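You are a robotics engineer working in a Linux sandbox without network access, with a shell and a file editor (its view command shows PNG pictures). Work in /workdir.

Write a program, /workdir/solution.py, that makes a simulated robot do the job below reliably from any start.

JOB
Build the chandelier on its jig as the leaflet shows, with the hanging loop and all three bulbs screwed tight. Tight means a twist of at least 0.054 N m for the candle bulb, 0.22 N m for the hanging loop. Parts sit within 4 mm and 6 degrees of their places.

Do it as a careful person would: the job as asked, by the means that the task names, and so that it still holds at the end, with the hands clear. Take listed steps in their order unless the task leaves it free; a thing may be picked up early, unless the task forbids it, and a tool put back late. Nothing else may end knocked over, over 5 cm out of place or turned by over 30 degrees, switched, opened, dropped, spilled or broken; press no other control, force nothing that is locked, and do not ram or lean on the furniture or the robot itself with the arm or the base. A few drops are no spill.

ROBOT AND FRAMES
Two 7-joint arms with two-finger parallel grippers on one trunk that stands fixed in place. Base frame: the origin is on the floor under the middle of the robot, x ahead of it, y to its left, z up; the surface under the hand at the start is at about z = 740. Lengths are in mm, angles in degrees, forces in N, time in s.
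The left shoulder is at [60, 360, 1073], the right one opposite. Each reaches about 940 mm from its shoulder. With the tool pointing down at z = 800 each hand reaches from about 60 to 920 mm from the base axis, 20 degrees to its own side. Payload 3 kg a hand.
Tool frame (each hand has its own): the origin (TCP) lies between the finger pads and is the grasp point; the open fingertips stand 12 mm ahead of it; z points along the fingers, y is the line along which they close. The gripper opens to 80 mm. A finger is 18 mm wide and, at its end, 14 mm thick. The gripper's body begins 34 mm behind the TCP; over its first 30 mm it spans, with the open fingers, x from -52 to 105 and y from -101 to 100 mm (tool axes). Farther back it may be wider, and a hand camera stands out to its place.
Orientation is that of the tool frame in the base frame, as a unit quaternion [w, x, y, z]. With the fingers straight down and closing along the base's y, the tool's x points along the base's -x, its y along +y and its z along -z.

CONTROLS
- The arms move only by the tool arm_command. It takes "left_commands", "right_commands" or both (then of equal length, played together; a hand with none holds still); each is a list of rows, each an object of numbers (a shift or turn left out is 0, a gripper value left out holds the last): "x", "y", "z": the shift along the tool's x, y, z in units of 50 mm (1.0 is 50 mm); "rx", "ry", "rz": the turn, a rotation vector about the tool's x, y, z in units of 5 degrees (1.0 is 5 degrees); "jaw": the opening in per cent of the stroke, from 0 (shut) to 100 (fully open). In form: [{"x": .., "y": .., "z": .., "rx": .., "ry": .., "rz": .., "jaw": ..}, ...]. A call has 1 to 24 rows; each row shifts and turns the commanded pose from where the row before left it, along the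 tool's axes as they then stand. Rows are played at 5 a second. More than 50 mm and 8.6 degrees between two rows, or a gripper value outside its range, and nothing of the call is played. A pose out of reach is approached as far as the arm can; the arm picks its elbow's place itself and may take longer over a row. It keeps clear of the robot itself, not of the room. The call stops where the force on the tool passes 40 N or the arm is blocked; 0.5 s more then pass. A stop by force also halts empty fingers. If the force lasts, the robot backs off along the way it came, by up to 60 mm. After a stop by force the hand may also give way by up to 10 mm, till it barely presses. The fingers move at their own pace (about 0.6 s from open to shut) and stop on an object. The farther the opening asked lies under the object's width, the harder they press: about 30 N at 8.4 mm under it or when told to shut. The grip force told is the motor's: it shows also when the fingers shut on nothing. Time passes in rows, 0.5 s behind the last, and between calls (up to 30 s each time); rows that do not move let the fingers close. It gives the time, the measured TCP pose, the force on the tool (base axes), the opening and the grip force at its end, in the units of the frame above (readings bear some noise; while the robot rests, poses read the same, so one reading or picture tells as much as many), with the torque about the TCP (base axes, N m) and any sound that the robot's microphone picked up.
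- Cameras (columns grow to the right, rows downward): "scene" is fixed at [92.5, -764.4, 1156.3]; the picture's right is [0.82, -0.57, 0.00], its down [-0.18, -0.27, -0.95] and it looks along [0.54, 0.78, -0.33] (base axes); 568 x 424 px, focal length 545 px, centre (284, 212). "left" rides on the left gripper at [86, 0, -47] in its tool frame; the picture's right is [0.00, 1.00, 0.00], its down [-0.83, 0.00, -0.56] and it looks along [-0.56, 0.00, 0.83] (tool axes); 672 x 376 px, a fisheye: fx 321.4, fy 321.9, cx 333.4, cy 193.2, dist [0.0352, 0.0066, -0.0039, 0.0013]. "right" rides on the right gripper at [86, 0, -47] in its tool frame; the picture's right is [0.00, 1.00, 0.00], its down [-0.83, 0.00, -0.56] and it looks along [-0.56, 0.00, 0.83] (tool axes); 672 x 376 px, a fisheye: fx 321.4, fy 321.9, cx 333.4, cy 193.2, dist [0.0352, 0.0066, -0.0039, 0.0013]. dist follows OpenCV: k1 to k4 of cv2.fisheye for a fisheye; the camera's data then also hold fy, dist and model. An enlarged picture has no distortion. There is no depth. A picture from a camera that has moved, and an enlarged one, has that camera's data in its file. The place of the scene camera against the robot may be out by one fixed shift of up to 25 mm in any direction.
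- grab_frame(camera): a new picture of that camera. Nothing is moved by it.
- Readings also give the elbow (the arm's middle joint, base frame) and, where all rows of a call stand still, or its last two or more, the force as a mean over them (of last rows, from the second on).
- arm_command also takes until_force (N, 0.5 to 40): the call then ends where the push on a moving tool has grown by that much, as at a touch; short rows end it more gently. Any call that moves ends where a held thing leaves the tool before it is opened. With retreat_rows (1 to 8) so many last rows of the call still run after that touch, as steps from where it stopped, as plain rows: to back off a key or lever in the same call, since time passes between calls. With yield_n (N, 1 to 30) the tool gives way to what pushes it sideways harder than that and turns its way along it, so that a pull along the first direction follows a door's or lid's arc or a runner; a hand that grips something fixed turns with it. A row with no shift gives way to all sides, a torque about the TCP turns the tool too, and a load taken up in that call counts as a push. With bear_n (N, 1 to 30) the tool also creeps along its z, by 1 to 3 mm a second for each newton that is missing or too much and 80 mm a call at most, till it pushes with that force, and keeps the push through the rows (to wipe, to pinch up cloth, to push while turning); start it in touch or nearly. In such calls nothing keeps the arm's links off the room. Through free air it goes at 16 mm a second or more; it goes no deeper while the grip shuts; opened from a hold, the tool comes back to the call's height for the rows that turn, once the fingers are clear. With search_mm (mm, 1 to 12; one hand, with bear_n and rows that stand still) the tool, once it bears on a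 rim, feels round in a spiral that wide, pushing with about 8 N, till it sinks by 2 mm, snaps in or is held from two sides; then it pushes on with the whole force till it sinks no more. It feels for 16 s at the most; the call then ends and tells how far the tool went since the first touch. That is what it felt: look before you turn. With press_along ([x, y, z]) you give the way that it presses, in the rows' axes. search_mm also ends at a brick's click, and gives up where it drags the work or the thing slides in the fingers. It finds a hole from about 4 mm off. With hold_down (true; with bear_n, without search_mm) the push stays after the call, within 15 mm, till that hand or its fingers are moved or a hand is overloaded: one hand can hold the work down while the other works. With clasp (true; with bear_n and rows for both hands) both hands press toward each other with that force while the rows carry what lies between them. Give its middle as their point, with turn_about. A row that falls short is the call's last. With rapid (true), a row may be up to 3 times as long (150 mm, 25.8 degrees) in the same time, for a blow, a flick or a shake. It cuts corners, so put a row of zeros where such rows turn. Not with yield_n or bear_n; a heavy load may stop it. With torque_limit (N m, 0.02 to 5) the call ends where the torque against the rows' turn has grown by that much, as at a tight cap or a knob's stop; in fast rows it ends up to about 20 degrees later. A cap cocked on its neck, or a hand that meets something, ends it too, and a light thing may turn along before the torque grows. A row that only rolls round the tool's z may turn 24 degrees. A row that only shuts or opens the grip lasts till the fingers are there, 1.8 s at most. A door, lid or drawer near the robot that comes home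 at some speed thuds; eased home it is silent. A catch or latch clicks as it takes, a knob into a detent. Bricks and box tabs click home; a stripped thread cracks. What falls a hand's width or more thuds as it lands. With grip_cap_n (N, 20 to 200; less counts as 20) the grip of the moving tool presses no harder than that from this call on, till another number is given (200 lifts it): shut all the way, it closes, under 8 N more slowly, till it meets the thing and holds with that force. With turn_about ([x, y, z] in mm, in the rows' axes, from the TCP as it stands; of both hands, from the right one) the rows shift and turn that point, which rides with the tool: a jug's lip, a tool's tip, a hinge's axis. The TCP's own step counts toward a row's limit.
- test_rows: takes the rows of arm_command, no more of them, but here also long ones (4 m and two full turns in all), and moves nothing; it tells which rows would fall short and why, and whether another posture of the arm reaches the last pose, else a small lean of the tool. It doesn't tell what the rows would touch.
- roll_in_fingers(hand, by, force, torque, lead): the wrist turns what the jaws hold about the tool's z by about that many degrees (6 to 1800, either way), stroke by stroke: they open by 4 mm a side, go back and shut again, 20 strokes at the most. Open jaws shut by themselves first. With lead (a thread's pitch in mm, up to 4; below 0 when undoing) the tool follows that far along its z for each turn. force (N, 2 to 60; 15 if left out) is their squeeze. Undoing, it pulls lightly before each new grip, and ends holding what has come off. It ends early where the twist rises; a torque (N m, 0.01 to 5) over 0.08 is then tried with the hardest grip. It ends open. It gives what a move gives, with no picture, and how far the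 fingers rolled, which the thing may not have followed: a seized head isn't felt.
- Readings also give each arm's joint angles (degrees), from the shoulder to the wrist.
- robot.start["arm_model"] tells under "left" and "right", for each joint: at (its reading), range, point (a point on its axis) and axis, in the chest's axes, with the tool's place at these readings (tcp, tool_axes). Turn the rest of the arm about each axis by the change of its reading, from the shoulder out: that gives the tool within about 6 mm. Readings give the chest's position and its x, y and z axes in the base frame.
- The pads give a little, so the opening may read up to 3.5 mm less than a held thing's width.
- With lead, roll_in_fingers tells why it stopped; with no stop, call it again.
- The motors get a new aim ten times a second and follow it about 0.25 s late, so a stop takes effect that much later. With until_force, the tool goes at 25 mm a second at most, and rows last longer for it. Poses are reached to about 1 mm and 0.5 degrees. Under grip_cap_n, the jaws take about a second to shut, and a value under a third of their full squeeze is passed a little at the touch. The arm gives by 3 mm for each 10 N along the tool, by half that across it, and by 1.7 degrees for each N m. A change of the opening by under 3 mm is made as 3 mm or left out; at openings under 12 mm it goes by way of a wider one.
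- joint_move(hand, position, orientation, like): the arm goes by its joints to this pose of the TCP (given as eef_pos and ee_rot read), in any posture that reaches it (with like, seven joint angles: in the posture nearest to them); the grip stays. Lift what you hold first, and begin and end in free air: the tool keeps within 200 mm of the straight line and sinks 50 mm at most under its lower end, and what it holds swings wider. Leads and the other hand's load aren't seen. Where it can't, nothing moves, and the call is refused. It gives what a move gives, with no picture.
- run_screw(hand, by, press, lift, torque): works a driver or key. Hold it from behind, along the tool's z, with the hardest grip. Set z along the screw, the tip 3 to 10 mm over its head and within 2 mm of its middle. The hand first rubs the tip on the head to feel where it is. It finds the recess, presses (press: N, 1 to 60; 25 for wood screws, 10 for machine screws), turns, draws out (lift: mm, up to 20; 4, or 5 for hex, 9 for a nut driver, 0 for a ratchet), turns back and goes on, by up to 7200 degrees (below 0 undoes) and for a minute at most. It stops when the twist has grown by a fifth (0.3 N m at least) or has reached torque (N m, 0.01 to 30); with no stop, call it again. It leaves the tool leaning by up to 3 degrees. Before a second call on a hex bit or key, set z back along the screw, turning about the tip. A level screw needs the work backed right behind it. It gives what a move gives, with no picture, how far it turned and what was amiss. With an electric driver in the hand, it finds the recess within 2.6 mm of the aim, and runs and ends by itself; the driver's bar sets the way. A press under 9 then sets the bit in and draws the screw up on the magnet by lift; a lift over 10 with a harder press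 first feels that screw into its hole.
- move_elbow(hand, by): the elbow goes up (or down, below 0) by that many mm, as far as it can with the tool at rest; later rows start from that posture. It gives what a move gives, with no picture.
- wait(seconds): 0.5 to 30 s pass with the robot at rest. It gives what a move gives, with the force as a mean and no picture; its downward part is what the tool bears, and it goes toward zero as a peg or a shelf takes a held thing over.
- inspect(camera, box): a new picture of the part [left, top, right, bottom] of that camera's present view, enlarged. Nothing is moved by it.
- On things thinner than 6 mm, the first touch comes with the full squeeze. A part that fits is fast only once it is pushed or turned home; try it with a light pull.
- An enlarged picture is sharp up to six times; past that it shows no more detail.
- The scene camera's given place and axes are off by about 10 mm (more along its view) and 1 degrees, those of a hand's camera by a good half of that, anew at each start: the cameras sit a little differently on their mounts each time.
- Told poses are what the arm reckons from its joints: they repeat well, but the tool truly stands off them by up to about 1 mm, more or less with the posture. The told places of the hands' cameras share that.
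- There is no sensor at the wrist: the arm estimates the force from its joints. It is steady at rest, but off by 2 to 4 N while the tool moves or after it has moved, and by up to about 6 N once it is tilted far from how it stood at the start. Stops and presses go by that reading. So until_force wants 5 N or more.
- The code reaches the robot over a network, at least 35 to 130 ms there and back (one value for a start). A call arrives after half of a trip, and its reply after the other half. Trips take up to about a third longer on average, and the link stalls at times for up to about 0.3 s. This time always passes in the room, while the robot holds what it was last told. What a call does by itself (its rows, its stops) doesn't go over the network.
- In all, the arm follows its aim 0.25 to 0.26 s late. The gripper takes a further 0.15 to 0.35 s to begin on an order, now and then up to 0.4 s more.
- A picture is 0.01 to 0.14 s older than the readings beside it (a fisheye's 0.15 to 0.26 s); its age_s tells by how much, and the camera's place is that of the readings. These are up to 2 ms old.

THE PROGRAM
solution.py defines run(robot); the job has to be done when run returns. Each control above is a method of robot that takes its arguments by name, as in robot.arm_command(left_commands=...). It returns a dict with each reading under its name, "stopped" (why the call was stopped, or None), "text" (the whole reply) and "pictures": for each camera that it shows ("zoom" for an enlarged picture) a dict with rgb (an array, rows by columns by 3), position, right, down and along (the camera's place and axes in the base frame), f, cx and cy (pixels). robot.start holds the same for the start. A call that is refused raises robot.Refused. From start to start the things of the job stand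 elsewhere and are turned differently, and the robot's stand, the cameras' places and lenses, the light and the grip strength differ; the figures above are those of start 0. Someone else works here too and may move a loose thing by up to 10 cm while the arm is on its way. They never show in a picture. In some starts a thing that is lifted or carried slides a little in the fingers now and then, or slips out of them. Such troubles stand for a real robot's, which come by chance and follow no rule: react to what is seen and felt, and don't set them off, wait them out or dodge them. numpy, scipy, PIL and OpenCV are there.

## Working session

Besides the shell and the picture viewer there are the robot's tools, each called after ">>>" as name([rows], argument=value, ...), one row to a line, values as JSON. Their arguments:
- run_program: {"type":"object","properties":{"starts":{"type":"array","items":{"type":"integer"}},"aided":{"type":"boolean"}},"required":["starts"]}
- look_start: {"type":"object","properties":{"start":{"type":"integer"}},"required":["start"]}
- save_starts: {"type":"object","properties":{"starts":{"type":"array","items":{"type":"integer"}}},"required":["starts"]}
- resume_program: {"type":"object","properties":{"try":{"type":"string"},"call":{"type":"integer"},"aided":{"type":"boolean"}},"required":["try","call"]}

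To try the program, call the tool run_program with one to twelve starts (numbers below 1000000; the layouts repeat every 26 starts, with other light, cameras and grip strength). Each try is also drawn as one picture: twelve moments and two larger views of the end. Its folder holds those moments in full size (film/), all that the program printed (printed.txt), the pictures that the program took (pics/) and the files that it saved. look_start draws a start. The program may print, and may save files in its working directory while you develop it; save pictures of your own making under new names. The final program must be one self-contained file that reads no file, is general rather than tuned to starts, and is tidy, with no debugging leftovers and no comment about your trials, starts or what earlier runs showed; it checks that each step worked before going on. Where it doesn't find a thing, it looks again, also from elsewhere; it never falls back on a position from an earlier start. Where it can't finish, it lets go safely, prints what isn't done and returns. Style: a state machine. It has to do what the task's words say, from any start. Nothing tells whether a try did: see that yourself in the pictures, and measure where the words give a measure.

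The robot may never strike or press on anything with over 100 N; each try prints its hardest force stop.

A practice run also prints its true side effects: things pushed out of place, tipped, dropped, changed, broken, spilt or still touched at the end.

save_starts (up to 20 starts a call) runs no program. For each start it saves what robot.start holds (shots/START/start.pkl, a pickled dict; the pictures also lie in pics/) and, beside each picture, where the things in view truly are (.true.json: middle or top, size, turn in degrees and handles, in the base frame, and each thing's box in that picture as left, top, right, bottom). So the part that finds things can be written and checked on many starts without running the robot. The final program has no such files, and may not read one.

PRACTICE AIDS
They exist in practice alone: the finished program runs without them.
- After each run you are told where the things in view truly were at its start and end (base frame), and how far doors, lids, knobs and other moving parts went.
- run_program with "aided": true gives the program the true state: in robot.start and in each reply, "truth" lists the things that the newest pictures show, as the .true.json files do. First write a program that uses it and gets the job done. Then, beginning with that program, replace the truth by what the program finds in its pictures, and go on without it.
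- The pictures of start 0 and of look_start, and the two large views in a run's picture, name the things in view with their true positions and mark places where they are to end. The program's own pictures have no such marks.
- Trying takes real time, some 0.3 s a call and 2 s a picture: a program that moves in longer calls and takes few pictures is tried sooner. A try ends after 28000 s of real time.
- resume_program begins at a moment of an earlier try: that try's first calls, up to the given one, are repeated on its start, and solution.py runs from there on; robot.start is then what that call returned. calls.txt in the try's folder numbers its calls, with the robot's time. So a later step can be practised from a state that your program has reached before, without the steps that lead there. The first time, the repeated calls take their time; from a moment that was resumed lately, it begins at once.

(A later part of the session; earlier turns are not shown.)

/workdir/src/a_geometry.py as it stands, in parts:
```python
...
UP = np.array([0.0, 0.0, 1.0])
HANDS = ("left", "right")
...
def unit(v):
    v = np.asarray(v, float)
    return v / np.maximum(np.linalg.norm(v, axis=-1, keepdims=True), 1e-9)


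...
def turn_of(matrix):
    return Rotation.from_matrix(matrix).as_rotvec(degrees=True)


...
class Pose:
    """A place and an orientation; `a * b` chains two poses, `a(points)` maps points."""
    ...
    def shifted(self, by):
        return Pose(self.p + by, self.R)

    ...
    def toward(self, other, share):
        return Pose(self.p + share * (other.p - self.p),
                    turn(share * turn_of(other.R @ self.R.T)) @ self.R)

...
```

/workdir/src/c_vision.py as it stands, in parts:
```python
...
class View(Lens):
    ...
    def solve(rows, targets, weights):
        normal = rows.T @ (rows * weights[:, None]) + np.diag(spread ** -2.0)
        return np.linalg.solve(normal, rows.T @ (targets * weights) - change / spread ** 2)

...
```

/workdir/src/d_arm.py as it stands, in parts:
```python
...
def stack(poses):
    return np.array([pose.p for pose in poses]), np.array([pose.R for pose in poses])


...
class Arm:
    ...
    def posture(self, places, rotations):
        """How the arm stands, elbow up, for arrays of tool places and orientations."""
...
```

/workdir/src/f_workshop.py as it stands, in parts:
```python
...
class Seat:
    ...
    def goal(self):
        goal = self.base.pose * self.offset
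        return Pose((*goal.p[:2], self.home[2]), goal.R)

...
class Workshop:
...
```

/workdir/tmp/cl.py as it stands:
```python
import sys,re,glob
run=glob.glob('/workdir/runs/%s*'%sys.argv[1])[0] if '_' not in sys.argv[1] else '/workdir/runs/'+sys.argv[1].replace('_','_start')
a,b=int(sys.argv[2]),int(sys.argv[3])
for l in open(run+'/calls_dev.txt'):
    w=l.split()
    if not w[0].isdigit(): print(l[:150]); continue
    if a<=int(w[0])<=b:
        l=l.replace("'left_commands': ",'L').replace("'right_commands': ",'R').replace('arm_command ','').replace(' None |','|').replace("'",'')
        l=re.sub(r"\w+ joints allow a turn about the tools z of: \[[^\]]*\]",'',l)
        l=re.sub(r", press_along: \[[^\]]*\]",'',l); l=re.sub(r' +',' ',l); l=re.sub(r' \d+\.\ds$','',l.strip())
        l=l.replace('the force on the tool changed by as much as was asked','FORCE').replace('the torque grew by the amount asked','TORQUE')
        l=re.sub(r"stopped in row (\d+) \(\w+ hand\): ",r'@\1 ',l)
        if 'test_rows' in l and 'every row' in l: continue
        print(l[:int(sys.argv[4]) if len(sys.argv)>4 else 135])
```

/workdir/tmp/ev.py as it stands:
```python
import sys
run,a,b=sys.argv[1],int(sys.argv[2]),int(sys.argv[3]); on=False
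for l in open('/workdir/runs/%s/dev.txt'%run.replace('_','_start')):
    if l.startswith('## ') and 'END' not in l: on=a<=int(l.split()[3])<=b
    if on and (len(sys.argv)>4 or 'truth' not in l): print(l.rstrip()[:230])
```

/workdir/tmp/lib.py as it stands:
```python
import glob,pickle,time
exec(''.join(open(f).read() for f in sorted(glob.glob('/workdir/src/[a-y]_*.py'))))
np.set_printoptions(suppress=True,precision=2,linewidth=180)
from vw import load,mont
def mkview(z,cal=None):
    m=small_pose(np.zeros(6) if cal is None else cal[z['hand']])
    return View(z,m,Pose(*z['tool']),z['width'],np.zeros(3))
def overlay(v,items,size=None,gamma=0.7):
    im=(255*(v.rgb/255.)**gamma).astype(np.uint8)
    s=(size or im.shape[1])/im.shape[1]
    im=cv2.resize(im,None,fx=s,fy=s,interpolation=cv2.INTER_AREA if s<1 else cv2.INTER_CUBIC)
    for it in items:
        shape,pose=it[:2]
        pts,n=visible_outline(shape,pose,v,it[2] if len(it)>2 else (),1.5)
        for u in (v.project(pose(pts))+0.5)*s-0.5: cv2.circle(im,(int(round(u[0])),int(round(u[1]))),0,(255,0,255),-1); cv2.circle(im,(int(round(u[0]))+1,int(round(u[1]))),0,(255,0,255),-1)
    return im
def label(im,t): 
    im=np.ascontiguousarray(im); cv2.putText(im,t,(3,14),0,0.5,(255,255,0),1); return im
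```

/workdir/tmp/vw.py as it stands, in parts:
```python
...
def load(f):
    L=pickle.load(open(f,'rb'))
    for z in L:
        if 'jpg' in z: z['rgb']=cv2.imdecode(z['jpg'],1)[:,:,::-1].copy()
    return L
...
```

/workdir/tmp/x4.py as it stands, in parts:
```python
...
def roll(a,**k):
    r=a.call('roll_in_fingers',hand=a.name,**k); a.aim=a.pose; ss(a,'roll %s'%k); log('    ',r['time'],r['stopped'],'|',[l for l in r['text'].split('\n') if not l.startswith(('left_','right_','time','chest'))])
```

```bash
cd /workdir/tmp && python3 ev.py 042_73 1160 1340 | grep -v "^   fit"; python3 cl.py 042_73 1170 1183 380;  python3 cl.py 042_73 1308 1336 380
```

```text
## plan call 1161 t 1738.9 bulb
   PLAN bulb [ 584.8 -331.7  760.1] right az -115 tilt 0 Hold(height=6, width=11, aside=0) left seat 5.9
## fetch call 1161 t 1738.9 bulb
## hand_over call 1176 t 1757.6 bulb
## recover call 1179 t 1761.0 bulb TROUBLE: the right arm did not get through: stopped in row 5 (right hand): the held thing left the tool; the commanded pose is now the measured one
## search call 1180 t 1762.0 bulb
## plan call 1207 t 1802.9 bulb
   PLAN bulb [ 536.5 -289.6  759.8] right az -146 tilt 17 Hold(height=6, width=11, aside=0) left seat 11.0
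## fetch call 1207 t 1802.9 bulb
## hand_over call 1222 t 1820.7 bulb
## insert call 1248 t 1854.0 bulb
## screw call 1268 t 1877.4 bulb
## true_up call 1320 t 1984.4 bulb
## recover call 1323 t 1992.4 bulb TROUBLE: the left arm did not get through: stopped in row 12 (left hand): the arm was blocked (forearm on something outside); the commanded pose is now the measured one
## plan call 1324 t 1993.4 bulb
   PLAN shade [312.9 107.6 739.6] right az -110 tilt 0 Hold(height=96, width=54, aside=0) right seat 1.7
## fetch call 1324 t 1993.4 shade
## recover call 1326 t 1995.3 shade TROUBLE: the left arm did not get through: stopped in row 5 (left hand): the arm was blocked; the commanded pose is now the measured one
## plan call 1327 t 1996.3 shade
   PLAN shade [312.9 107.6 739.6] right az -80 tilt 0 Hold(height=96, width=54, aside=0) right seat 1.7
## fetch call 1327 t 1996.3 shade
## recover call 1329 t 1997.9 shade TROUBLE: the left arm did not get through: stopped in row 4 (left hand): the arm was blocked; the commanded pose is now the measured one
## plan call 1330 t 1999.0 shade
   PLAN shade [ 288.4 -318.9  739.9] left az 160 tilt 0 Hold(height=96, width=54, aside=0) left seat 2.2
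## fetch call 1330 t 1999.0 shade
## recover call 1335 t 2010.0 shade TROUBLE: it found no way there; nothing moved
## plan call 1336 t 2011.1 shade
   PLAN shade [ 288.4 -318.9  739.9] left az 0 tilt 0 Hold(height=96, width=54, aside=0) left seat 2.2
## fetch call 1336 t 2011.1 shade
## recover call 1339 t 2015.2 shade TROUBLE: it found no way there; nothing moved
## plan call 1340 t 2016.4 shade
   PLAN shade [ 288.4 -318.9  739.9] left az 80 tilt 0 Hold(height=96, width=54, aside=0) left seat 2.2
## fetch call 1340 t 2016.4 shade
1170 inspect {camera: right, box: [261, 192, 390, 359]}
1171 1752.6 {R1, until_force: 12} p [ 586.2 -328.1 799.4] F [-0.1 1.4 0.7] M [-0.47, 0.17, -0.12] w 28.7 0.0 None q [4, 25, 0, 131, 0, 24, -62] e [268, -346, 1325] |
1172 1753.4 {R1, until_force: 12} p [ 586.8 -327.1 793.2] F [-1.1 -0.2 0.2] M [-0.36, 0.08, 0.04] w 28.7 0.1 None q [4, 26, 0, 131, 1, 24, -62] e [273, -346, 1321] |
1173 1755.3 {R7, until_force: 8} p [ 586.2 -327.8 758.2] F [-0.3 0.5 1.1] M [-0.23, 0.13, 0.17] w 28.7 0.1 None q [4, 31, 0, 129, 1, 20, -62] e [294, -346, 1300] |
1174 1756.5 {R1} p [ 586.3 -327.8 758.2] F [-0.3 0.6 1.2] M [-0.22, 0.12, 0.18] w 9.5 38.2 None q [4, 31, 0, 129, 1, 20, -62] e [294, -346, 1300] |
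1175 1757.6 {R3} p [ 585.9 -327.9 793.2] F [ 0.7 0.3 -1.2] M [-0.3, 0.13, 0.0] w 9.5 37.9 None q [3, 26, 0, 131, 1, 24, -62] e [272, -347, 1321] |
1176 inspect {camera: right, box: [250, 301, 398, 376]}
1177 1759.0 {L1} p [ 401.1 321.8 1079.1] F [1.3 0.3 0.7] M [0.1, 0.16, 0.04] w 50.9 0.0 None q [6, -38, 0, 153, 0, 65, 6] e [-68, 374, 1373] |
1179 1761.0 {R8} p [ 564.6 -333.4 893.2] F [ 0.2 -0.4 -0.1] M [-0.25, 0.24, 0.04] w 0.0 29.6 @5 the held thing left the tool; the commanded pose is now the measured one q [0, 10, 2, 136, 8, 34, -72] e [193, -357, 1371] | @5 the held thing left the tool; the commanded pose is now the measured one
1180 1762.0 wait {seconds: 0.5} p [ 564.7 -333.3 893.2] F [-0.3 1.3 -0.5] M [-0.38, 0.3, -0.01] w 0.0 29.4 None q [0, 10, 2, 136, 8, 35, -72] e [193, -357, 1371] |
1182 1765.3 {R13} p [ 542. -308.8 968.9] F [ 0.9 1. -1.4] M [-0.41, 0.45, -0.04] w 0.0 29.2 None q [6, 5, 0, 126, 2, 64, 4] e [168, -349, 1381] |
1183 1767.0 {R6} p [ 542. -308.8 968.8] F [ 0.9 1. -1.4] M [-0.42, 0.44, -0.03] w 0.0 29.5 None q [6, 5, 0, 126, 2, 64, 4] e [168, -349, 1381] |
REFUSED joint_move it found no way there; nothing moved

REFUSED joint_move it found no way there; nothing moved

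REFUSED joint_move it found no way there; nothing moved

REFUSED joint_move it found no way there; nothing moved

REFUSED joint_move it found no way there; nothing moved

REFUSED joint_move it found no way there; nothing moved

REFUSED joint_move it found no way there; nothing moved

REFUSED joint_move it found no way there; nothing moved

REFUSED joint_move it found no way there; nothing moved

REFUSED joint_move it found no way there; nothing moved

REFUSED joint_move it found no way there; nothing moved

REFUSED joint_move it found no way there; nothing moved

1308 1969.6 {L1} p [ 394.2 -254.5 906.7] F [ 0.2 -0.6 -0.7] M [0.06, 0.02, 0.21] w 31.0 38.1 None q [41, 35, 24, 99, -30, 41, -132] e [222, 175, 1288] |
1309 1970.4 {L1} p [ 394.1 -254.5 906.7] F [ 2.2 -1.3 -2.4] M [0.15, 0.18, 0.22] w 31.0 37.5 None q [40, 35, 25, 99, -30, 41, -133] e [223, 176, 1288] |
1310 1971.1 {L1} p [ 393.2 -254.1 906.5] F [-0.4 -1.5 -1.4] M [0.34, 0.03, 0.77] w 31.0 37.8 None q [40, 35, 25, 100, -30, 41, -135] e [224, 177, 1288] |
1311 1972.3 {L1} p [ 394.4 -254.4 906.4] F [ 1.6 -1.4 -1.3] M [0.12, 0.13, 0.11] w 47.9 0.0 None q [40, 36, 25, 99, -30, 41, -136] e [225, 177, 1287] |
1312 1977.2 {L22} p [ 395.9 -256.4 903.5] F [ 0.6 0.4 -1.5] M [-0.09, 0.07, -0.06] w 47.9 0.1 None q [61, 45, 1, 74, 0, 73, 5] e [198, 113, 1237] |
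1313 1978.0 {L1, until_force: 12} p [ 396. -256.3 903.5] F [-0.3 0. -2. ] M [-0.04, -0.01, -0.06] w 47.9 0.1 None q [60, 45, 1, 74, 0, 73, 4] e [198, 114, 1238] |
1314 1979.1 {L1} p [ 395.9 -256.7 903.6] F [ 0.3 -2.9 -0.8] M [0.1, 0.08, -0.04] w 30.8 39.1 None q [60, 45, 1, 74, 0, 73, 4] e [198, 114, 1238] |
1315 1980.0 {L1, torque_limit: 0.25} p [ 395.6 -256.7 903.6] F [ 2.3 0.2 -1.4] M [-0.23, 0.18, 0.09] w 30.8 37.6 @1 TORQUE; the commanded pose is now the measured one q [60, 45, 1, 74, 0, 72, 4] e [198, 114, 1238] | @1 TORQUE; the commanded pose is now the measured one
1316 1980.7 {L1} p [ 394.8 -256.7 903.2] F [ 1. 1.7 -0.1] M [-0.09, 0.29, 0.64] w 30.8 37.9 None q [60, 45, 2, 74, 0, 72, 3] e [198, 114, 1238] |
1317 1981.9 {L1} p [ 394.7 -256.7 903.2] F [ 2.5 1.2 -0.2] M [-0.14, 0.28, 0.0] w 47.7 0.0 None q [60, 45, 2, 74, -1, 72, 2] e [198, 114, 1238] |
1318 1982.7 {L1} p [ 394.7 -256.7 903.2] F [ 2.5 1.2 -0.2] M [-0.14, 0.29, 0.01] w 47.7 0.0 None q [60, 45, 2, 74, -1, 72, 2] e [198, 114, 1238] |
1319 1984.4 {L6} p [ 395.6 -256.7 957.5] F [ 1.5 0.5 -3.3] M [0.02, 0.19, -0.04] w 47.7 0.1 None q [60, 42, 2, 71, -1, 78, 2] e [194, 123, 1253] |
1320 inspect {camera: left, box: [266, 179, 401, 345]}
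1322 1988.7 {L15} p [ 548.2 31.1 1021.7] F [-0.8 -2. -1.2] M [0.23, -0.14, -0.04] w 47.7 0.1 None q [46, 10, -12, 114, 2, 57, 32] e [166, 276, 1370] |
1323 1992.4 {L14} p [ 421.2 281.6 1072.7] F [ 0.3 0.6 -3.2] M [0.0, -0.16, 0.05] w 47.7 0.0 @12 the arm was blocked (forearm on something outside); the commanded pose is now the measured one q [32, -34, -18, 149, -11, 64, 22] e [-19, 439, 1380] | the left forearm leant on something, up to 44 N stops so far: 1 @12 the arm was blocked (forearm on something outside); the commanded
1324 1993.4 wait {seconds: 0.5} p [ 400. -620.5 1078.8] F [ 0.5 1. -0.4] M [-0.37, 0.28, -0.02] w 25.5 0.0 None q [-36, -21, -1, 140, 0, 61, -37] e [29, -340, 1398] | stops so far: 1
1326 1995.3 {L6} p [ 409.4 305.5 1077.4] F [ 1.5 0.5 -0.3] M [0.1, 0.09, 0.09] w 47.7 0.1 @5 the arm was blocked; the commanded pose is now the measured one q [30, -37, -19, 151, -13, 66, 20] e [-39, 448, 1371] | the left forearm leant on something, up to 32 N stops so far: 2 @5 the arm was blocked; the commanded pose is now the measured one
1327 1996.3 wait {seconds: 0.5} p [ 400.3 -620.2 1078.7] F [-1.1 0.1 -0.5] M [-0.27, 0.18, 0.03] w 25.5 0.0 None q [-36, -21, -1, 140, 0, 61, -37] e [29, -340, 1398] | the left forearm leant on something, up to 6 N stops so far: 2
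1329 1997.9 {L5} p [ 408. 307.8 1077.3] F [ 0.7 -0.6 -1.2] M [0.22, 0.0, 0.08] w 47.7 0.1 @4 the arm was blocked; the commanded pose is now the measured one q [30, -38, -19, 151, -13, 66, 20] e [-41, 448, 1371] | the left forearm leant on something, up to 20 N stops so far: 3 @4 the arm was blocked; the commanded pose is now the measured one
1330 1999.0 wait {seconds: 0.5} p [ 400.4 -621.1 1078.2] F [-1.4 0.5 -1. ] M [-0.37, 0.16, 0.01] w 25.5 0.1 None q [-36, -21, -1, 140, 0, 61, -37] e [29, -340, 1398] | the left forearm leant on something, up to 14 N stops so far: 3
1331 2000.5 {L1} p [ 407.8 307.7 1077.4] F [ 1. -1.4 -0.7] M [0.28, 0.03, 0.09] w 71.6 0.0 None q [30, -38, -19, 151, -13, 66, 20] e [-41, 448, 1371] | the left forearm leant on something, up to 22 N stops so far: 3
1333 2003.1 {L10} p [ 462.1 98.5 1022. ] F [-0.5 -0.8 -1. ] M [0.19, -0.06, -0.04] w 71.6 0.0 None q [42, -8, -9, 135, -2, 53, 22] e [96, 345, 1397] | the left forearm leant on something, up to 11 N stops so far: 3
1334 2005.9 {L11} p [ 417.1 -141.6 971. ] F [ 0.1 1.1 -0.8] M [-0.02, 0.05, 0.05] w 71.6 0.1 None q [56, 18, -2, 110, 1, 52, 34] e [159, 217, 1349] | stops so far: 3
1335 2010.0 {L11} p [ 291. -317.3 886.1] F [-0.9 0.5 -1.5] M [-0.02, -0.05, 0.07] w 71.6 0.1 None q [39, 51, 43, 84, -37, 60, 70] e [243, 137, 1226] | stops so far: 3
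REFUSED joint_move it found no way there; nothing moved

1336 2011.1 wait {seconds: 0.5} p [ 399.9 -620.5 1078.9] F [-0.5 1.1 0.6] M [-0.44, 0.11, 0.04] w 25.5 0.1 None q [-36, -21, -1, 140, 0, 61, -37] e [29, -340, 1398] | stops so far: 3
REFUSED joint_move it found no way there; nothing moved

REFUSED joint_move it found no way there; nothing moved

REFUSED joint_move it found no way there; nothing moved

REFUSED joint_move it found no way there; nothing moved

REFUSED joint_move it found no way there; nothing moved

REFUSED joint_move it found no way there; nothing moved

REFUSED joint_move it found no way there; nothing moved

REFUSED joint_move it found no way there; nothing moved

REFUSED joint_move it found no way there; nothing moved

REFUSED joint_move it found no way there; nothing moved

REFUSED joint_move it found no way there; nothing moved
```

```bash
cd /workdir/tmp && sed -i 's/^/ /;s/^ //' cl.py && cat cl.py; python3 ev.py 042_37 1015 1070 | grep -v "^   fit"; grep -v REFUSED ../runs/042_start37/calls_dev.txt | awk '$1>=1033 && $1<=1060' | sed 's/position.*like/like/' | cut -c1-420
```

```text
import sys,re,glob
run=glob.glob('/workdir/runs/%s*'%sys.argv[1])[0] if '_' not in sys.argv[1] else '/workdir/runs/'+sys.argv[1].replace('_','_start')
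a,b=int(sys.argv[2]),int(sys.argv[3])
for l in open(run+'/calls_dev.txt'):
    w=l.split()
    if not w[0].isdigit(): print(l[:150]); continue
    if a<=int(w[0])<=b:
        l=l.replace("'left_commands': ",'L').replace("'right_commands': ",'R').replace('arm_command ','').replace(' None |','|').replace("'",'')
        l=re.sub(r"\w+ joints allow a turn about the tools z of: \[[^\]]*\]",'',l)
        l=re.sub(r", press_along: \[[^\]]*\]",'',l); l=re.sub(r' +',' ',l); l=re.sub(r' \d+\.\ds$','',l.strip())
        l=l.replace('the force on the tool changed by as much as was asked','FORCE').replace('the torque grew by the amount asked','TORQUE')
        l=re.sub(r"stopped in row (\d+) \(\w+ hand\): ",r'@\1 ',l)
        if 'test_rows' in l and 'every row' in l: continue
        print(l[:int(sys.argv[4]) if len(sys.argv)>4 else 135])
## plan call 1022 t 1590.9 bulb
   PLAN bulb [ 375.  -284.6  759.9] left az 177 tilt 12 Hold(height=6, width=11, aside=0) right seat 8.1
## fetch call 1022 t 1590.9 bulb
## hand_over call 1034 t 1605.9 bulb
## recover call 1042 t 1618.7 bulb TROUBLE: the left wrist has flipped over
## hand_over call 1043 t 1619.8 bulb
## recover call 1051 t 1623.2 bulb TROUBLE: it found no way there; nothing moved
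## hand_over call 1052 t 1624.5 bulb
## recover call 1058 t 1625.3 bulb TROUBLE: it found no way there; nothing moved
## put_back call 1059 t 1627.7 bulb
## recover call 1064 t 1627.7 bulb TROUBLE: it found no way there; nothing moved
## put_back call 1065 t 1629.7 bulb
## recover call 1070 t 1629.7 bulb TROUBLE: it found no way there; nothing moved
1033 1605.9 arm_command {'left_commands': 3} p [ 377.  -282.4  794. ] F [-0.8 -0.3 -2.1] M [0.18, -0.12, 0.21] w 9.7 25.2 None q [64, 49, 2, 89, -19, 38, 75] e [187, 98, 1220] | left joints allow a turn about the tool's z of: [300.0, -70.0] 0.8s
1034 inspect {'camera': 'left', 'box': [272, 280, 408, 376]}  0.8s
1035 1607.4 arm_command {'right_commands': 1} p [ 400.4 -570.8 1078.8] F [ 0.8 -0.7 -2.4] M [-0.01, 0.07, -0.07] w 49.6 0.0 None q [-32, -26, 0, 144, 0, 62, -32] e [4, -325, 1393] | right joints allow a turn about the tool's z of: [180.0, -230.0] 0.8s
1036 test_rows {'left_commands': 18} every row is in reach 0.3s
1037 1610.1 arm_command {'left_commands': 8} p [ 370.6 -180.2  904.3] F [-1.  -0.6 -2.2] M [0.09, -0.23, 0.15] w 9.7 24.8 None q [45, 21, 15, 124, -13, 18, 38] e [179, 213, 1339] | left joints allow a turn about the tool's z of: [280.0, -130.0] 1.5s
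1038 1611.9 arm_command {'left_commands': 6} p [361.4 -28.3 912.3] F [-2.8 -0.1 -2.4] M [-0.01, -0.29, 0.22] w 9.7 24.8 None q [-34, 29, 74, 156, -16, -9, -23] e [247, 390, 1339] | left joints allow a turn about the tool's z of: [240.0, -220.0] 1.3s
1039 1614.3 joint_move {'hand': 'left', 'like': [-25.243758216118444, 27.904655494241823, 56.51376269343086, 144.69646543535902, -82.31437944420227, -10.363575534474798, 36.889833283591365]} p [360.9 -28.5 912.2] F [-1.3  1.8 -2.3] M [-0.25, -0.16, 0.09] w 9.7 24.8 None q [-33, 35, 65, 145, -82, -3, 33] e [275, 412, 1313] |  1.5s
1040 1616.0 joint_move {'hand': 'left', 'like': [-5.799768174489884, 20.977445311328317, 36.95, 139.0611297192953, -96.67721380872136, -19.763763080565592, 56.765092500370116]} p [360.9 -28.3 912.6] F [-0.1 -0.4 -2.7] M [0.06, -0.12, 0.1] w 9.7 25.2 None q [-4, 20, 35, 138, -98, -20, 59] e [237, 324, 1345] |  1.1s
1041 1617.3 joint_move {'hand': 'left', 'like': [12.285753842678691, 17.654741911019766, 18.475, 139.63861965282885, -91.23939412587542, -25.784256725324543, 54.54423628054924]} p [361.1 -28.1 912.5] F [ 0.   0.7 -1.2] M [0.03, -0.09, 0.09] w 9.7 24.4 None q [12, 18, 18, 139, -93, -26, 56] e [221, 298, 1350] |  0.9s
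1042 1618.7 joint_move {'hand': 'left', 'like': [30.50195864963748, 16.7726876222297, 3.3947492339176256e-21, 139.63082202431417, -88.54975896241503, -30.617557407761932, 54.57658358341606]} p [362.1 -28.2 912.5] F [-1.7  1.8 -1.4] M [-0.05, -0.2, 0.12] w 9.7 24.5 None q [30, 17, 0, 139, -90, -30, 56] e [208, 274, 1351] |  0.8s
1043 1619.8 wait {'seconds': 0.5} p [ 400.4 -570.9 1078.8] F [ 1.  -0.7 -2.4] M [-0.08, 0.07, -0.07] w 49.6 0.0 None q [-32, -26, 0, 144, 0, 62, -32] e [4, -325, 1393] |  0.6s
1044 1620.6 arm_command {'right_commands': 1} p [ 400.4 -570.9 1078.8] F [ 0.9 -0.9 -2.3] M [-0.05, 0.05, -0.07] w 49.6 0.1 None q [-32, -26, 0, 144, 0, 62, -32] e [4, -325, 1393] | right joints allow a turn about the tool's z of: [200.0, -230.0] 0.5s
1045 test_rows {'left_commands': 1} left hand would fall short: row 1 (row 1: joint 6, 7 at its end (1 is at the shoulder); short by 167.0 mm and 1.0 degrees; another posture of the arm reaches the last pose) 0.3s
1046 test_rows {'left_commands': 1} left hand would fall short: row 1 (row 1: joint 6, 7 at its end (1 is at the shoulder); short by 129.0 mm and 0.0 degrees; another posture of the arm reaches the last pose) 0.2s
1047 test_rows {'left_commands': 1} left hand would fall short: row 1 (row 1: joint 6, 7 at its end (1 is at the shoulder); short by 89.0 mm and 0.0 degrees; another posture of the arm reaches the last pose) 0.2s
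1048 test_rows {'left_commands': 1} left hand would fall short: row 1 (row 1: joint 6, 7 at its end (1 is at the shoulder); short by 48.0 mm and 1.0 degrees; another posture of the arm reaches the last pose) 0.2s
1049 test_rows {'left_commands': 1} left hand would fall short: row 1 (row 1: joint 6, 7 at its end (1 is at the shoulder); short by 9.0 mm and 0.0 degrees; another posture of the arm reaches the last pose) 0.2s
1050 test_rows {'left_commands': 1} every row is in reach 0.1s
1051 1623.2 arm_command {'left_commands': 3} p [ 360.9  -28.  1020.4] F [-0.8  1.3 -2.7] M [-0.12, -0.18, 0.12] w 9.7 24.5 None q [-2, 8, 37, 126, -130, -33, 103] e [168, 314, 1378] | left joints allow a turn about the tool's z of: [340.0, -10.0] 0.9s
1052 1624.5 wait {'seconds': 0.5} p [ 400.4 -570.8 1078.8] F [ 0.5 -0.5 -2. ] M [-0.06, 0.01, -0.06] w 49.6 0.0 None q [-32, -26, 0, 144, 0, 62, -32] e [4, -325, 1393] |  0.6s
1053 1625.3 arm_command {'right_commands': 1} p [ 400.4 -570.8 1078.8] F [ 0.7 -0.5 -1.9] M [-0.05, 0.02, -0.06] w 49.6 0.0 None q [-32, -26, 0, 144, 0, 62, -32] e [4, -325, 1393] | right joints allow a turn about the tool's z of: [200.0, -230.0] 0.5s
1054 test_rows {'left_commands': 1} left hand would fall short: row 1 (row 1: joint 6, 7 at its end (1 is at the shoulder); short by 169.0 mm and 0.0 degrees; another posture of the arm reaches the last pose) 0.3s
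1055 test_rows {'left_commands': 1} left hand would fall short: row 1 (row 1: joint 6, 7 at its end (1 is at the shoulder); short by 129.0 mm and 0.0 degrees; another posture of the arm reaches the last pose) 0.2s
1056 test_rows {'left_commands': 1} left hand would fall short: row 1 (row 1: joint 6, 7 at its end (1 is at the shoulder); short by 89.0 mm and 0.0 degrees; another posture of the arm reaches the last pose) 0.1s
1057 test_rows {'left_commands': 1} left hand would fall short: row 1 (row 1: joint 6, 7 at its end (1 is at the shoulder); short by 49.0 mm and 0.0 degrees; another posture of the arm reaches the last pose) 0.1s
1058 test_rows {'left_commands': 1} left hand would fall short: row 1 (row 1: joint 6, 7 at its end (1 is at the shoulder); short by 9.0 mm and 0.0 degrees; another posture of the arm reaches the last pose) 0.1s
1059 1627.7 wait {'seconds': 0.5} p [ 400.4 -570.8 1078.8] F [ 0.7 -0.4 -2. ] M [-0.06, 0.02, -0.06] w 49.6 0.0 None q [-32, -26, 0, 144, 0, 62, -32] e [4, -325, 1393] |  0.6s
1060 test_rows {'left_commands': 1} left hand would fall short: row 1 (row 1: joint 6, 7 at its end (1 is at the shoulder); short by 169.0 mm and 0.0 degrees; another posture of the arm reaches the last pose) 0.2s
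```

View /workdir/runs/042_start37/film.png

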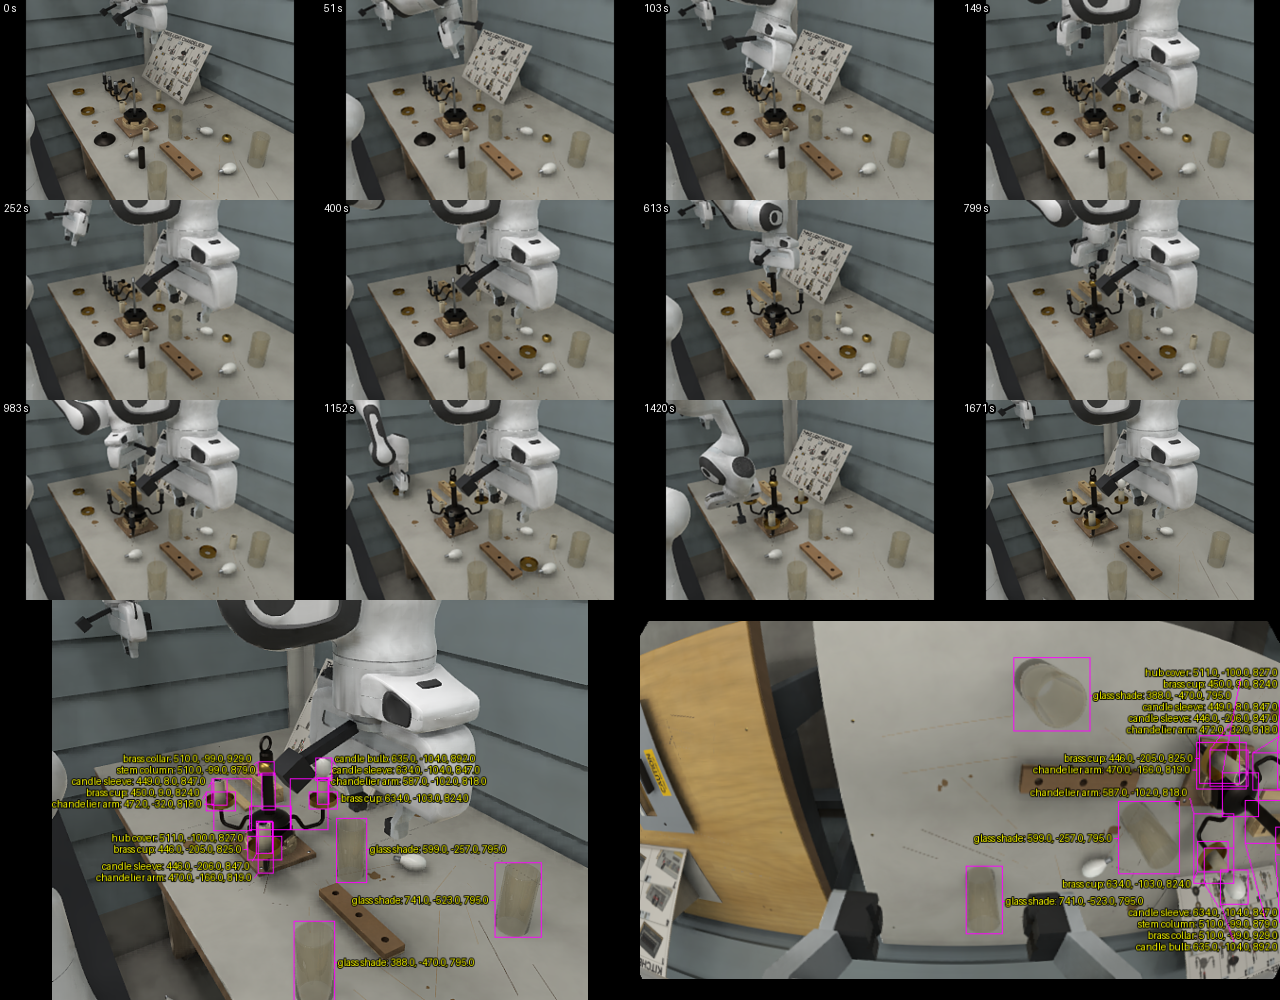

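```bash
cd /workdir/tmp && sed -n '834,838p' ../runs/042_start73/calls.txt | cut -c1-400; cat ik1.py; python3 - <<'EOF'
import pickle,numpy as np
s=pickle.load(open('../shots/0/start.pkl','rb'))
m=s['arm_model']
for h in m:
    print(h)
    for k,v in m[h].items(): print(' ',k,v)
EOF
ls ../runs | tr '\n' ' '; du -sh ../runs; df -h /workdir | tail -1
```

```text
834 1222.8 s arm_command
835 1224.2 s joint_move
836 1225.5 s joint_move
837 1227.2 s arm_command
838 1228.0 s arm_command
from lib import *
def across(v,axis): return unit(v-(v*axis).sum(-1,keepdims=True)*axis)
def posture(sh,side,p,R):
    z=R[...,2]; fl=p-207*z; back=across(sh-fl,z)
    for _ in range(5):
        w=fl+88*back; span=np.linalg.norm(w-sh,axis=-1,keepdims=True); u=(w-sh)/span
        al=(326.6**2-392.8**2+span**2)/(2*span); n=across(UP,u)
        e=sh+al*u+np.sqrt(np.maximum(326.6**2-al**2,0))*n
        f=unit(w-e); fore=0.978*f-0.21*across(n,f); back=-across(fore,z)
    j6=np.degrees(np.arccos((fore*z).sum(-1)))
    j7=side*np.degrees(np.arctan2((back*R[...,1]).sum(-1),(back*R[...,0]).sum(-1)))
    return span,j6,j7,e
for f in ('008_start0','008_start10'):
  last=None
  for z in load('../runs/%s/log.pkl'%f):
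    s=1 if z['hand']=='left' else -1
    p,R=z['tool']
    if last is not None and np.allclose(p,last,atol=1): continue
    last=p
    sp,j6,j7,e=posture(vec(60,360*s,1073),s,p,R)
    print(z['hand'][0],p.round(),'az %4.0f tilt %3.0f'%(bearing(R[:,0]),np.degrees(np.arcsin(R[2,0]))),np.array(z['joints']).round(),'span %.0f j6 %.0f j7 %.0f'%(sp[0],j6,j7))
left
  at [5.02, -1.85, 7.52, 122.74, 0.3, 59.17, 12.29]
  range [[-164.0, 164.0], [-99.0, 99.0], [-164.0, 164.0], [6.0, 174.0], [-164.0, 164.0], [-33.0, 179.0], [-209.0, 119.0]]
  point [[60.0, 360.0, 0.0], [60.0, 360.0, 0.0], [49.8, 360.9, 315.8], [130.3, 343.0, 318.5], [493.4, 262.8, 192.1], [493.4, 262.8, 192.1], [579.2, 243.9, 85.0]]
  axis [[0.0, 0.0, -1.0], [0.0876, 0.9962, 0.0], [0.0322, -0.0028, -0.9995], [0.2171, 0.9761, 0.0042], [-0.8381, 0.1842, 0.5135], [0.2145, 0.9767, -0.0002], [0.0012, 0.0, 1.0]]
  slides [False, False, False, False, False, False, False]
  tcp [579.1, 243.9, -15.0]
  tool_axes [[-1.0, 0.0017, 0.0012], [0.0017, 1.0, 0.0], [-0.0012, 0.0, -1.0]]
right
  at [11.15, -16.87, 9.95, 128.16, 3.1, 68.46, 19.55]
  range [[-164.0, 164.0], [-99.0, 99.0], [-164.0, 164.0], [6.0, 174.0], [-164.0, 164.0], [-33.0, 179.0], [-209.0, 119.0]]
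  point [[60.0, -360.0, 0.0], [60.0, -360.0, 0.0], [-30.0, -377.7, 302.4], [43.6, -348.7, 326.0], [407.2, -214.9, 261.9], [407.2, -214.9, 261.9], [490.2, -185.4, 154.9]]
  axis [[0.0, 0.0, 1.0], [-0.1934, 0.9811, 0.0], [-0.2847, -0.0561, 0.957], [-0.3528, 0.9344, -0.0501], [0.8768, 0.3113, -0.3665], [-0.3346, 0.9424, 0.0001], [0.0005, 0.0003, -1.0]]
  slides [False, False, False, False, False, False, False]
  tcp [490.3, -185.3, 54.9]
  tool_axes [[-1.0, 0.0001, -0.0005], [0.0001, 1.0, 0.0003], [0.0005, 0.0003, -1.0]]
002_start1 004_start0 005_start0 006_start0 007_start0 007_start13 007_start21 008_start0 008_start10 009_start0 010_start0 011_start0 012_start0 013_start0 014_start0 015_start0 016_start0 017_start0 018_start0 019_start0 020_start0 021_start0 021_start1 021_start10 021_start13 021_start15 021_start16 021_start20 021_start21 021_start22 021_start3 021_start5 021_start7 022_start10 022_start11 022_start12 022_start2 022_start4 022_start6 022_start8 022_start9 023_start0 024_start1 024_start2 024_start3 024_start4 024_start5 024_start6 024_start7 025_start1 026_start0 027_start2 028_start3 029_start4 030_start6 031_start0 032_start1 033_start0 034_start14 034_start17 034_start2 034_start3 035_start2 036_start14 037_start14 038_start18 038_start19 038_start23 038_start28 038_start36 038_start42 039_start52 039_start53 039_start56 039_start57 039_start58 039_start59 040_start60 040_start61 040_start62 040_start63 040_start64 040_start65 041_start62 041_start67 041_start72 041_start73 041_start74 041_start76 041_start77 042_start37 042_start73 6.0G	../runs
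/dev/vda        252G  7.5G   74G  10% /
```

```bash
cd /workdir/tmp && cat > ik2.py <<'EOF'
from lib import *
import re,sys
S=pickle.load(open('../shots/0/start.pkl','rb'))
def rod_(a,t):
    K=np.array([[0,-a[2],a[1]],[a[2],0,-a[0]],[-a[1],a[0],0]]); return np.eye(3)+math.sin(t)*K+(1-math.cos(t))*K@K
class Kin:
    def __init__(s,h):
        m=S['arm_model'][h]; s.at=np.array(m['at']); s.pt=np.array(m['point']); s.ax=unit(np.array(m['axis'])); s.tcp=Pose(m['tcp'],Rotation.from_matrix(np.transpose(m['tool_axes'])).as_matrix()); s.lim=np.array(m['range'])
    def fk(s,q):
        R=np.eye(3); p=np.zeros(3); P=[];A=[]
        for d,pt,ax in zip(np.radians(q-s.at),s.pt,s.ax):
            P.append(R@pt+p); A.append(R@ax); r=rod_(ax,d); p=p+R@(pt-r@pt); R=R@r
        T=Pose(p,R)*s.tcp; P=np.array(P);A=np.array(A)
        return T,np.r_[np.cross(A,T.p-P).T/1000,A.T],P
    def track(s,q,goal,W=np.ones(7),n=None,null=None):
        T=s.fk(q)[0]; n=n or max(3,int(max(np.linalg.norm(goal.p-T.p)/15,np.linalg.norm(turn_of(goal.R@T.R.T))/3)))
        for i in range(1,n+2):
            g=T.toward(goal,min(1,i/n)); C,J,_=s.fk(q)
            e=np.r_[(g.p-C.p)/1000,np.radians(turn_of(g.R@C.R.T))]
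            Jw=J*W; q=q+np.degrees(W*(Jw.T@np.linalg.solve(Jw@Jw.T+1e-5*np.eye(6),e)))
        return q
K={h:Kin(h) for h in HANDS}
def pairs(runs):
    out=[]
    for r in runs:
        last={}
        for l in open(r+'/calls_dev.txt'):
            m=re.match(r"(\d+) [\d.]+ (\w+) \{(.*?)\} p .* q \[(.*?)\] e",l)
            if not m: continue
            h='left' if 'left' in m[3] else 'right'; q=np.array(eval(m[4]),float)
            if m[2]=='arm_command' and h in last and 'stopped' not in l: out.append((r[-11:],int(m[1]),h,last[h],q,m[3]))
            last[h]=q
    return out
if __name__=='__main__':
    P=pairs(sorted(glob.glob('../runs/04[12]*')))
    P=[p for p in P if np.abs(p[3]-p[4])[:6].max()>15]
    print(len(P)); rng=np.random.default_rng(0); P=[P[i] for i in rng.permutation(len(P))[:300]]
    E=[]
    for r,n,h,a,b,c in P:
        q=K[h].track(a,K[h].fk(b)[0]); E.append((q-b,b-a))
    E=np.array(E); print('err',np.percentile(abs(E[:,0,2]),[50,75,90,97]),'change',np.percentile(abs(E[:,1,2]),[50,75,90,97]))
    for i in np.argsort(-abs(E[:,1,2]))[:40:2]: print(P[i][:3],P[i][3],P[i][4],'err q3 %.0f'%E[i,0,2])
EOF
python3 ik2.py
```

```text
1983
err [0.73 1.43 2.48 4.98] change [ 8. 15. 21. 25.]
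('041_start62', 686, 'left') [ -14.   33.   42.   96.  -24.   50. -184.] [ 16.  38.  10.  74. -10.  79. -20.] err q3 0
('041_start67', 1168, 'left') [ -13.   32.   45.  112.  -29.   47. -172.] [ 16.  25.  14. 111.  -9.  47.  -6.] err q3 -0
('042_start73', 596, 'left') [  16.   23.   39.  109.  -16.   45. -189.] [ 43.  27.  12.  92.  -9.  70. -19.] err q3 -2
('042_start37', 594, 'left') [  10.   22.   38.  110.  -17.   44. -182.] [ 37.  27.  12.  92.  -9.  71. -15.] err q3 -1
('041_start77', 581, 'left') [   6.   27.   38.  101.  -18.   59. -190.] [ 28.  22.  13. 102.  -7.  56. -24.] err q3 -1
('041_start62', 1555, 'left') [   8.   34.   27.  103.  -26.   35. -156.] [ 33.  42.   2.  78.  -9.  71. -27.] err q3 -2
('041_start67', 694, 'right') [ 41.  34. -18.  83.  13.  74.  15.] [  22.   23.    7.  104.  -10.   45. -143.] err q3 -1
('041_start62', 781, 'left') [ 17.  38.   8.  74.  -8.  77. -17.] [  -5.   29.   32.   98.  -24.   48. -151.] err q3 -0
('041_start74', 1260, 'left') [  11.   16.   28.  131.  -20.   23. -155.] [ 37.  21.   4. 114.  -8.  56. -12.] err q3 1
('041_start74', 1240, 'left') [  12.   16.   27.  131.  -15.   24. -159.] [ 38.  21.   3. 114.  -7.  56. -14.] err q3 0
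('041_start72', 553, 'left') [   2.   14.   34.  119.   -8.   39. -191.] [ 27.  22.  11. 100.  -9.  69. -16.] err q3 -0
('041_start67', 674, 'right') [ 52.  28. -31.  97.  27.  58. 101.] [ 37.  30.  -9.  88.  -4.  68. -52.] err q3 0
('042_start73', 1297, 'left') [  40.   36.   25.   98.  -30.   42. -137.] [60. 45.  3. 73. -2. 74.  5.] err q3 -2
('042_start37', 360, 'right') [  6. -19.   0. 158. -36.  37. -26.] [ 22.  -1.  22. 138. -44.  63. -36.] err q3 -0
('041_start74', 1220, 'left') [ 37.  21.   4. 114.  -9.  56. -16.] [  14.   15.   25.  131.  -16.   24. -158.] err q3 1
('041_start76', 1281, 'left') [ 13. -36.  -7. 159.  11.  52. -26.] [ 52. -23. -28. 161.  46.  24. -85.] err q3 -2
('041_start67', 658, 'right') [ 53.  28. -32.  98.  28.  57. 100.] [ 38.  30. -11.  89.  -4.  67. -51.] err q3 1
('042_start73', 541, 'left') [ 44.  27.  10.  92.  -8.  70. -16.] [  25.   21.   30.  108.  -18.   46. -153.] err q3 1
('041_start62', 1493, 'right') [  1.  36.   6. 114.  46.  21.  -3.] [ -3.  19.  26. 129.  56.  18. -60.] err q3 6
('041_start76', 610, 'right') [ 39.  20. -17. 104.  14.  65.  40.] [  24.   13.    3.  116.  -13.   46. -114.] err q3 -3
```

```bash
cd /workdir/tmp && cat ../runs/03[89]*/calls_dev.txt ../runs/04*/calls_dev.txt | grep test_rows | sed 's/^[0-9]* //; s/ [0-9.]*s$//' | sed "s/{.*} //; s/[0-9][0-9]*\.[0-9]*/N/g; s/rows\? [0-9, to-]*/R /g" | cut -c1-150 | sort | uniq -c | sort -rn | head -20
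for d in ../runs/03[89]* ../runs/04*; do echo -n "$(basename $d):$(grep -c 'fall short' $d/calls_dev.txt)/$(grep -c REFUSED $d/calls_dev.txt)/$(grep -c leant $d/calls_dev.txt) "; done; echo
cat > ik3.py <<'EOF'
from ik2 import *
class Fake: start=S
shop=Workshop(Fake); A={a.name:a for a in shop.arms}
rows=[]
for r in sorted(glob.glob('../runs/039*')+glob.glob('../runs/04[01]*')):
    st=''
    for l in open(r+'/calls_dev.txt'):
        m=re.match(r"(\d+) [\d.]+ (\w+) \{(.*?)\} p .* q \[(.*?)\] e",l)
        if not m or m[2]!='joint_move': continue
        h='left' if 'left' in m[3] else 'right'; q=np.array(eval(m[4]),float)
        if abs(q[2])>3: continue
        T=K[h].fk(q)[0].shifted(UP*1073); P=A[h].posture(*stack([T]))
        J=K[h].fk(q)[1]; sv=np.linalg.svd(np.delete(J,2,1)*np.array([1/.3]*3+[1]*3)[:,None])[1][-1]
        rows.append((*q,P.bend[0],P.roll[0],sv,int(r[-2:]),int(m[1])))
R=np.array(rows); print(len(R))
for lo,hi in ((-40,0),(0,10),(10,20),(20,30),(30,45),(45,90),(90,180)):
    s=R[(R[:,7]>=lo)&(R[:,7]<hi)]
    if len(s): print(lo,hi,len(s),'q6-bend',np.percentile(s[:,5]-s[:,7],[0,50,100]),'roll err',np.percentile(s[:,6]-s[:,8],[0,50,100]),'q5',np.percentile(abs(s[:,4]),[50,100]),'sv',np.percentile(s[:,9],[0,50,100]))
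print(R[np.argsort(R[:,7])[:14]])
EOF
python3 ik3.py
```

```text
   2792 test_R every R is in reach
     70 test_R left hand would fall short: R (R : joint 6, 7 at its end (1 is at the shoulder); short by N mm and N degrees; another posture of the arm reache
     41 test_R left hand would fall short: R (R : the arm would meet the other arm; short by N mm and N degrees; no clear posture reaches the last pose from h
      6 test_R left hand would fall short: R (R : the arm would meet the other arm; short by N mm and N degrees; another posture of the arm reaches the last p
      2 test_R right hand would fall short: R (R : the arm would meet the other arm; short by N mm and N degrees; another posture of the arm reaches the last 
      1 test_R left hand would fall short: R (R : joint 6 at its end (1 is at the shoulder); short by N mm and N degrees; another posture of the arm reaches t
038_start18:0/0/0 038_start19:0/0/0 038_start23:0/0/0 038_start28:0/0/0 038_start36:0/0/0 038_start42:0/0/0 039_start52:0/0/0 039_start53:0/0/0 039_start56:0/0/0 039_start57:0/0/0 039_start58:0/0/0 039_start59:0/0/0 040_start60:0/0/0 040_start61:0/0/0 040_start62:0/0/0 040_start63:0/0/0 040_start64:1/0/0 040_start65:0/0/0 041_start62:0/0/0 041_start67:0/0/0 041_start72:0/0/0 041_start73:1/0/24 041_start74:0/0/0 041_start76:0/0/0 041_start77:0/0/0 042_start37:70/13/0 042_start73:48/12/10 
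1419
-40 0 1 q6-bend [6.36 6.36 6.36] roll err [46.37 46.37 46.37] q5 [81. 81.] sv [0.11 0.11 0.11]
0 10 4 q6-bend [0.07 0.86 1.89] roll err [-20.69  -6.16  10.93] q5 [29.5 42. ] sv [0.13 0.14 0.16]
10 20 8 q6-bend [-0.07  0.93  2.31] roll err [-20.86 -11.28  12.59] q5 [45.5 73. ] sv [0.16 0.19 0.21]
20 30 51 q6-bend [-7.96 -0.04  0.69] roll err [-0.68  0.46 24.17] q5 [ 62. 120.] sv [0.18 0.28 0.34]
30 45 251 q6-bend [-0.83 -0.02  0.67] roll err [-1.25  0.13  1.33] q5 [  2. 106.] sv [0.17 0.39 0.49]
45 90 1021 q6-bend [-0.72 -0.02  0.68] roll err [-0.98  0.01  1.37] q5 [ 2. 87.] sv [0.1  0.43 0.58]
90 180 83 q6-bend [-0.21 -0.01  0.33] roll err [-0.82 -0.02  0.76] q5 [ 6. 24.] sv [0.18 0.3  0.38]
[[  21.      7.     -3.    143.    -81.      4.    -92.     -2.36 -138.37    0.11   61.    754.  ]
 [  60.     15.      2.    135.     42.      9.    -25.      7.11   -4.31    0.14   63.   1064.  ]
 [  36.     -5.      0.    162.    -23.      9.     36.      8.52   25.07    0.13   64.    426.  ]
 [  56.     16.      2.    133.     36.     11.    -33.      9.75  -16.89    0.16   74.    880.  ]
 [  13.     57.     -1.     72.    -10.     10.   -185.      9.93 -188.78    0.15   62.    242.  ]
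 [  38.     13.      2.    139.     -2.     11.    -45.     11.01  -46.45    0.16   73.    422.  ]
 [  55.     25.      2.    118.     60.     14.    -99.     11.69  -78.14    0.19   56.    474.  ]
 [  58.     12.      3.    138.     47.     15.    -45.     13.6   -29.08    0.19   53.    827.  ]
 [  37.    -12.      3.    168.     -7.     14.    -40.     14.07  -41.74    0.18   73.    512.  ]
 [  18.    -16.      0.    164.    -44.     16.    -28.     15.31  -40.59    0.18   61.    379.  ]
 [  60.     31.      2.    110.     30.     16.    -77.     15.65  -68.45    0.2    64.   1256.  ]
 [  55.     20.      2.    126.     52.     17.    -59.     15.82  -44.99    0.21   72.   1260.  ]
 [  54.     17.      2.    130.     73.     18.    -70.     16.76  -55.26    0.21   52.    460.  ]
 [  54.      6.      2.    142.    109.     14.   -165.     21.96 -189.17    0.18   59.    482.  ]]
```

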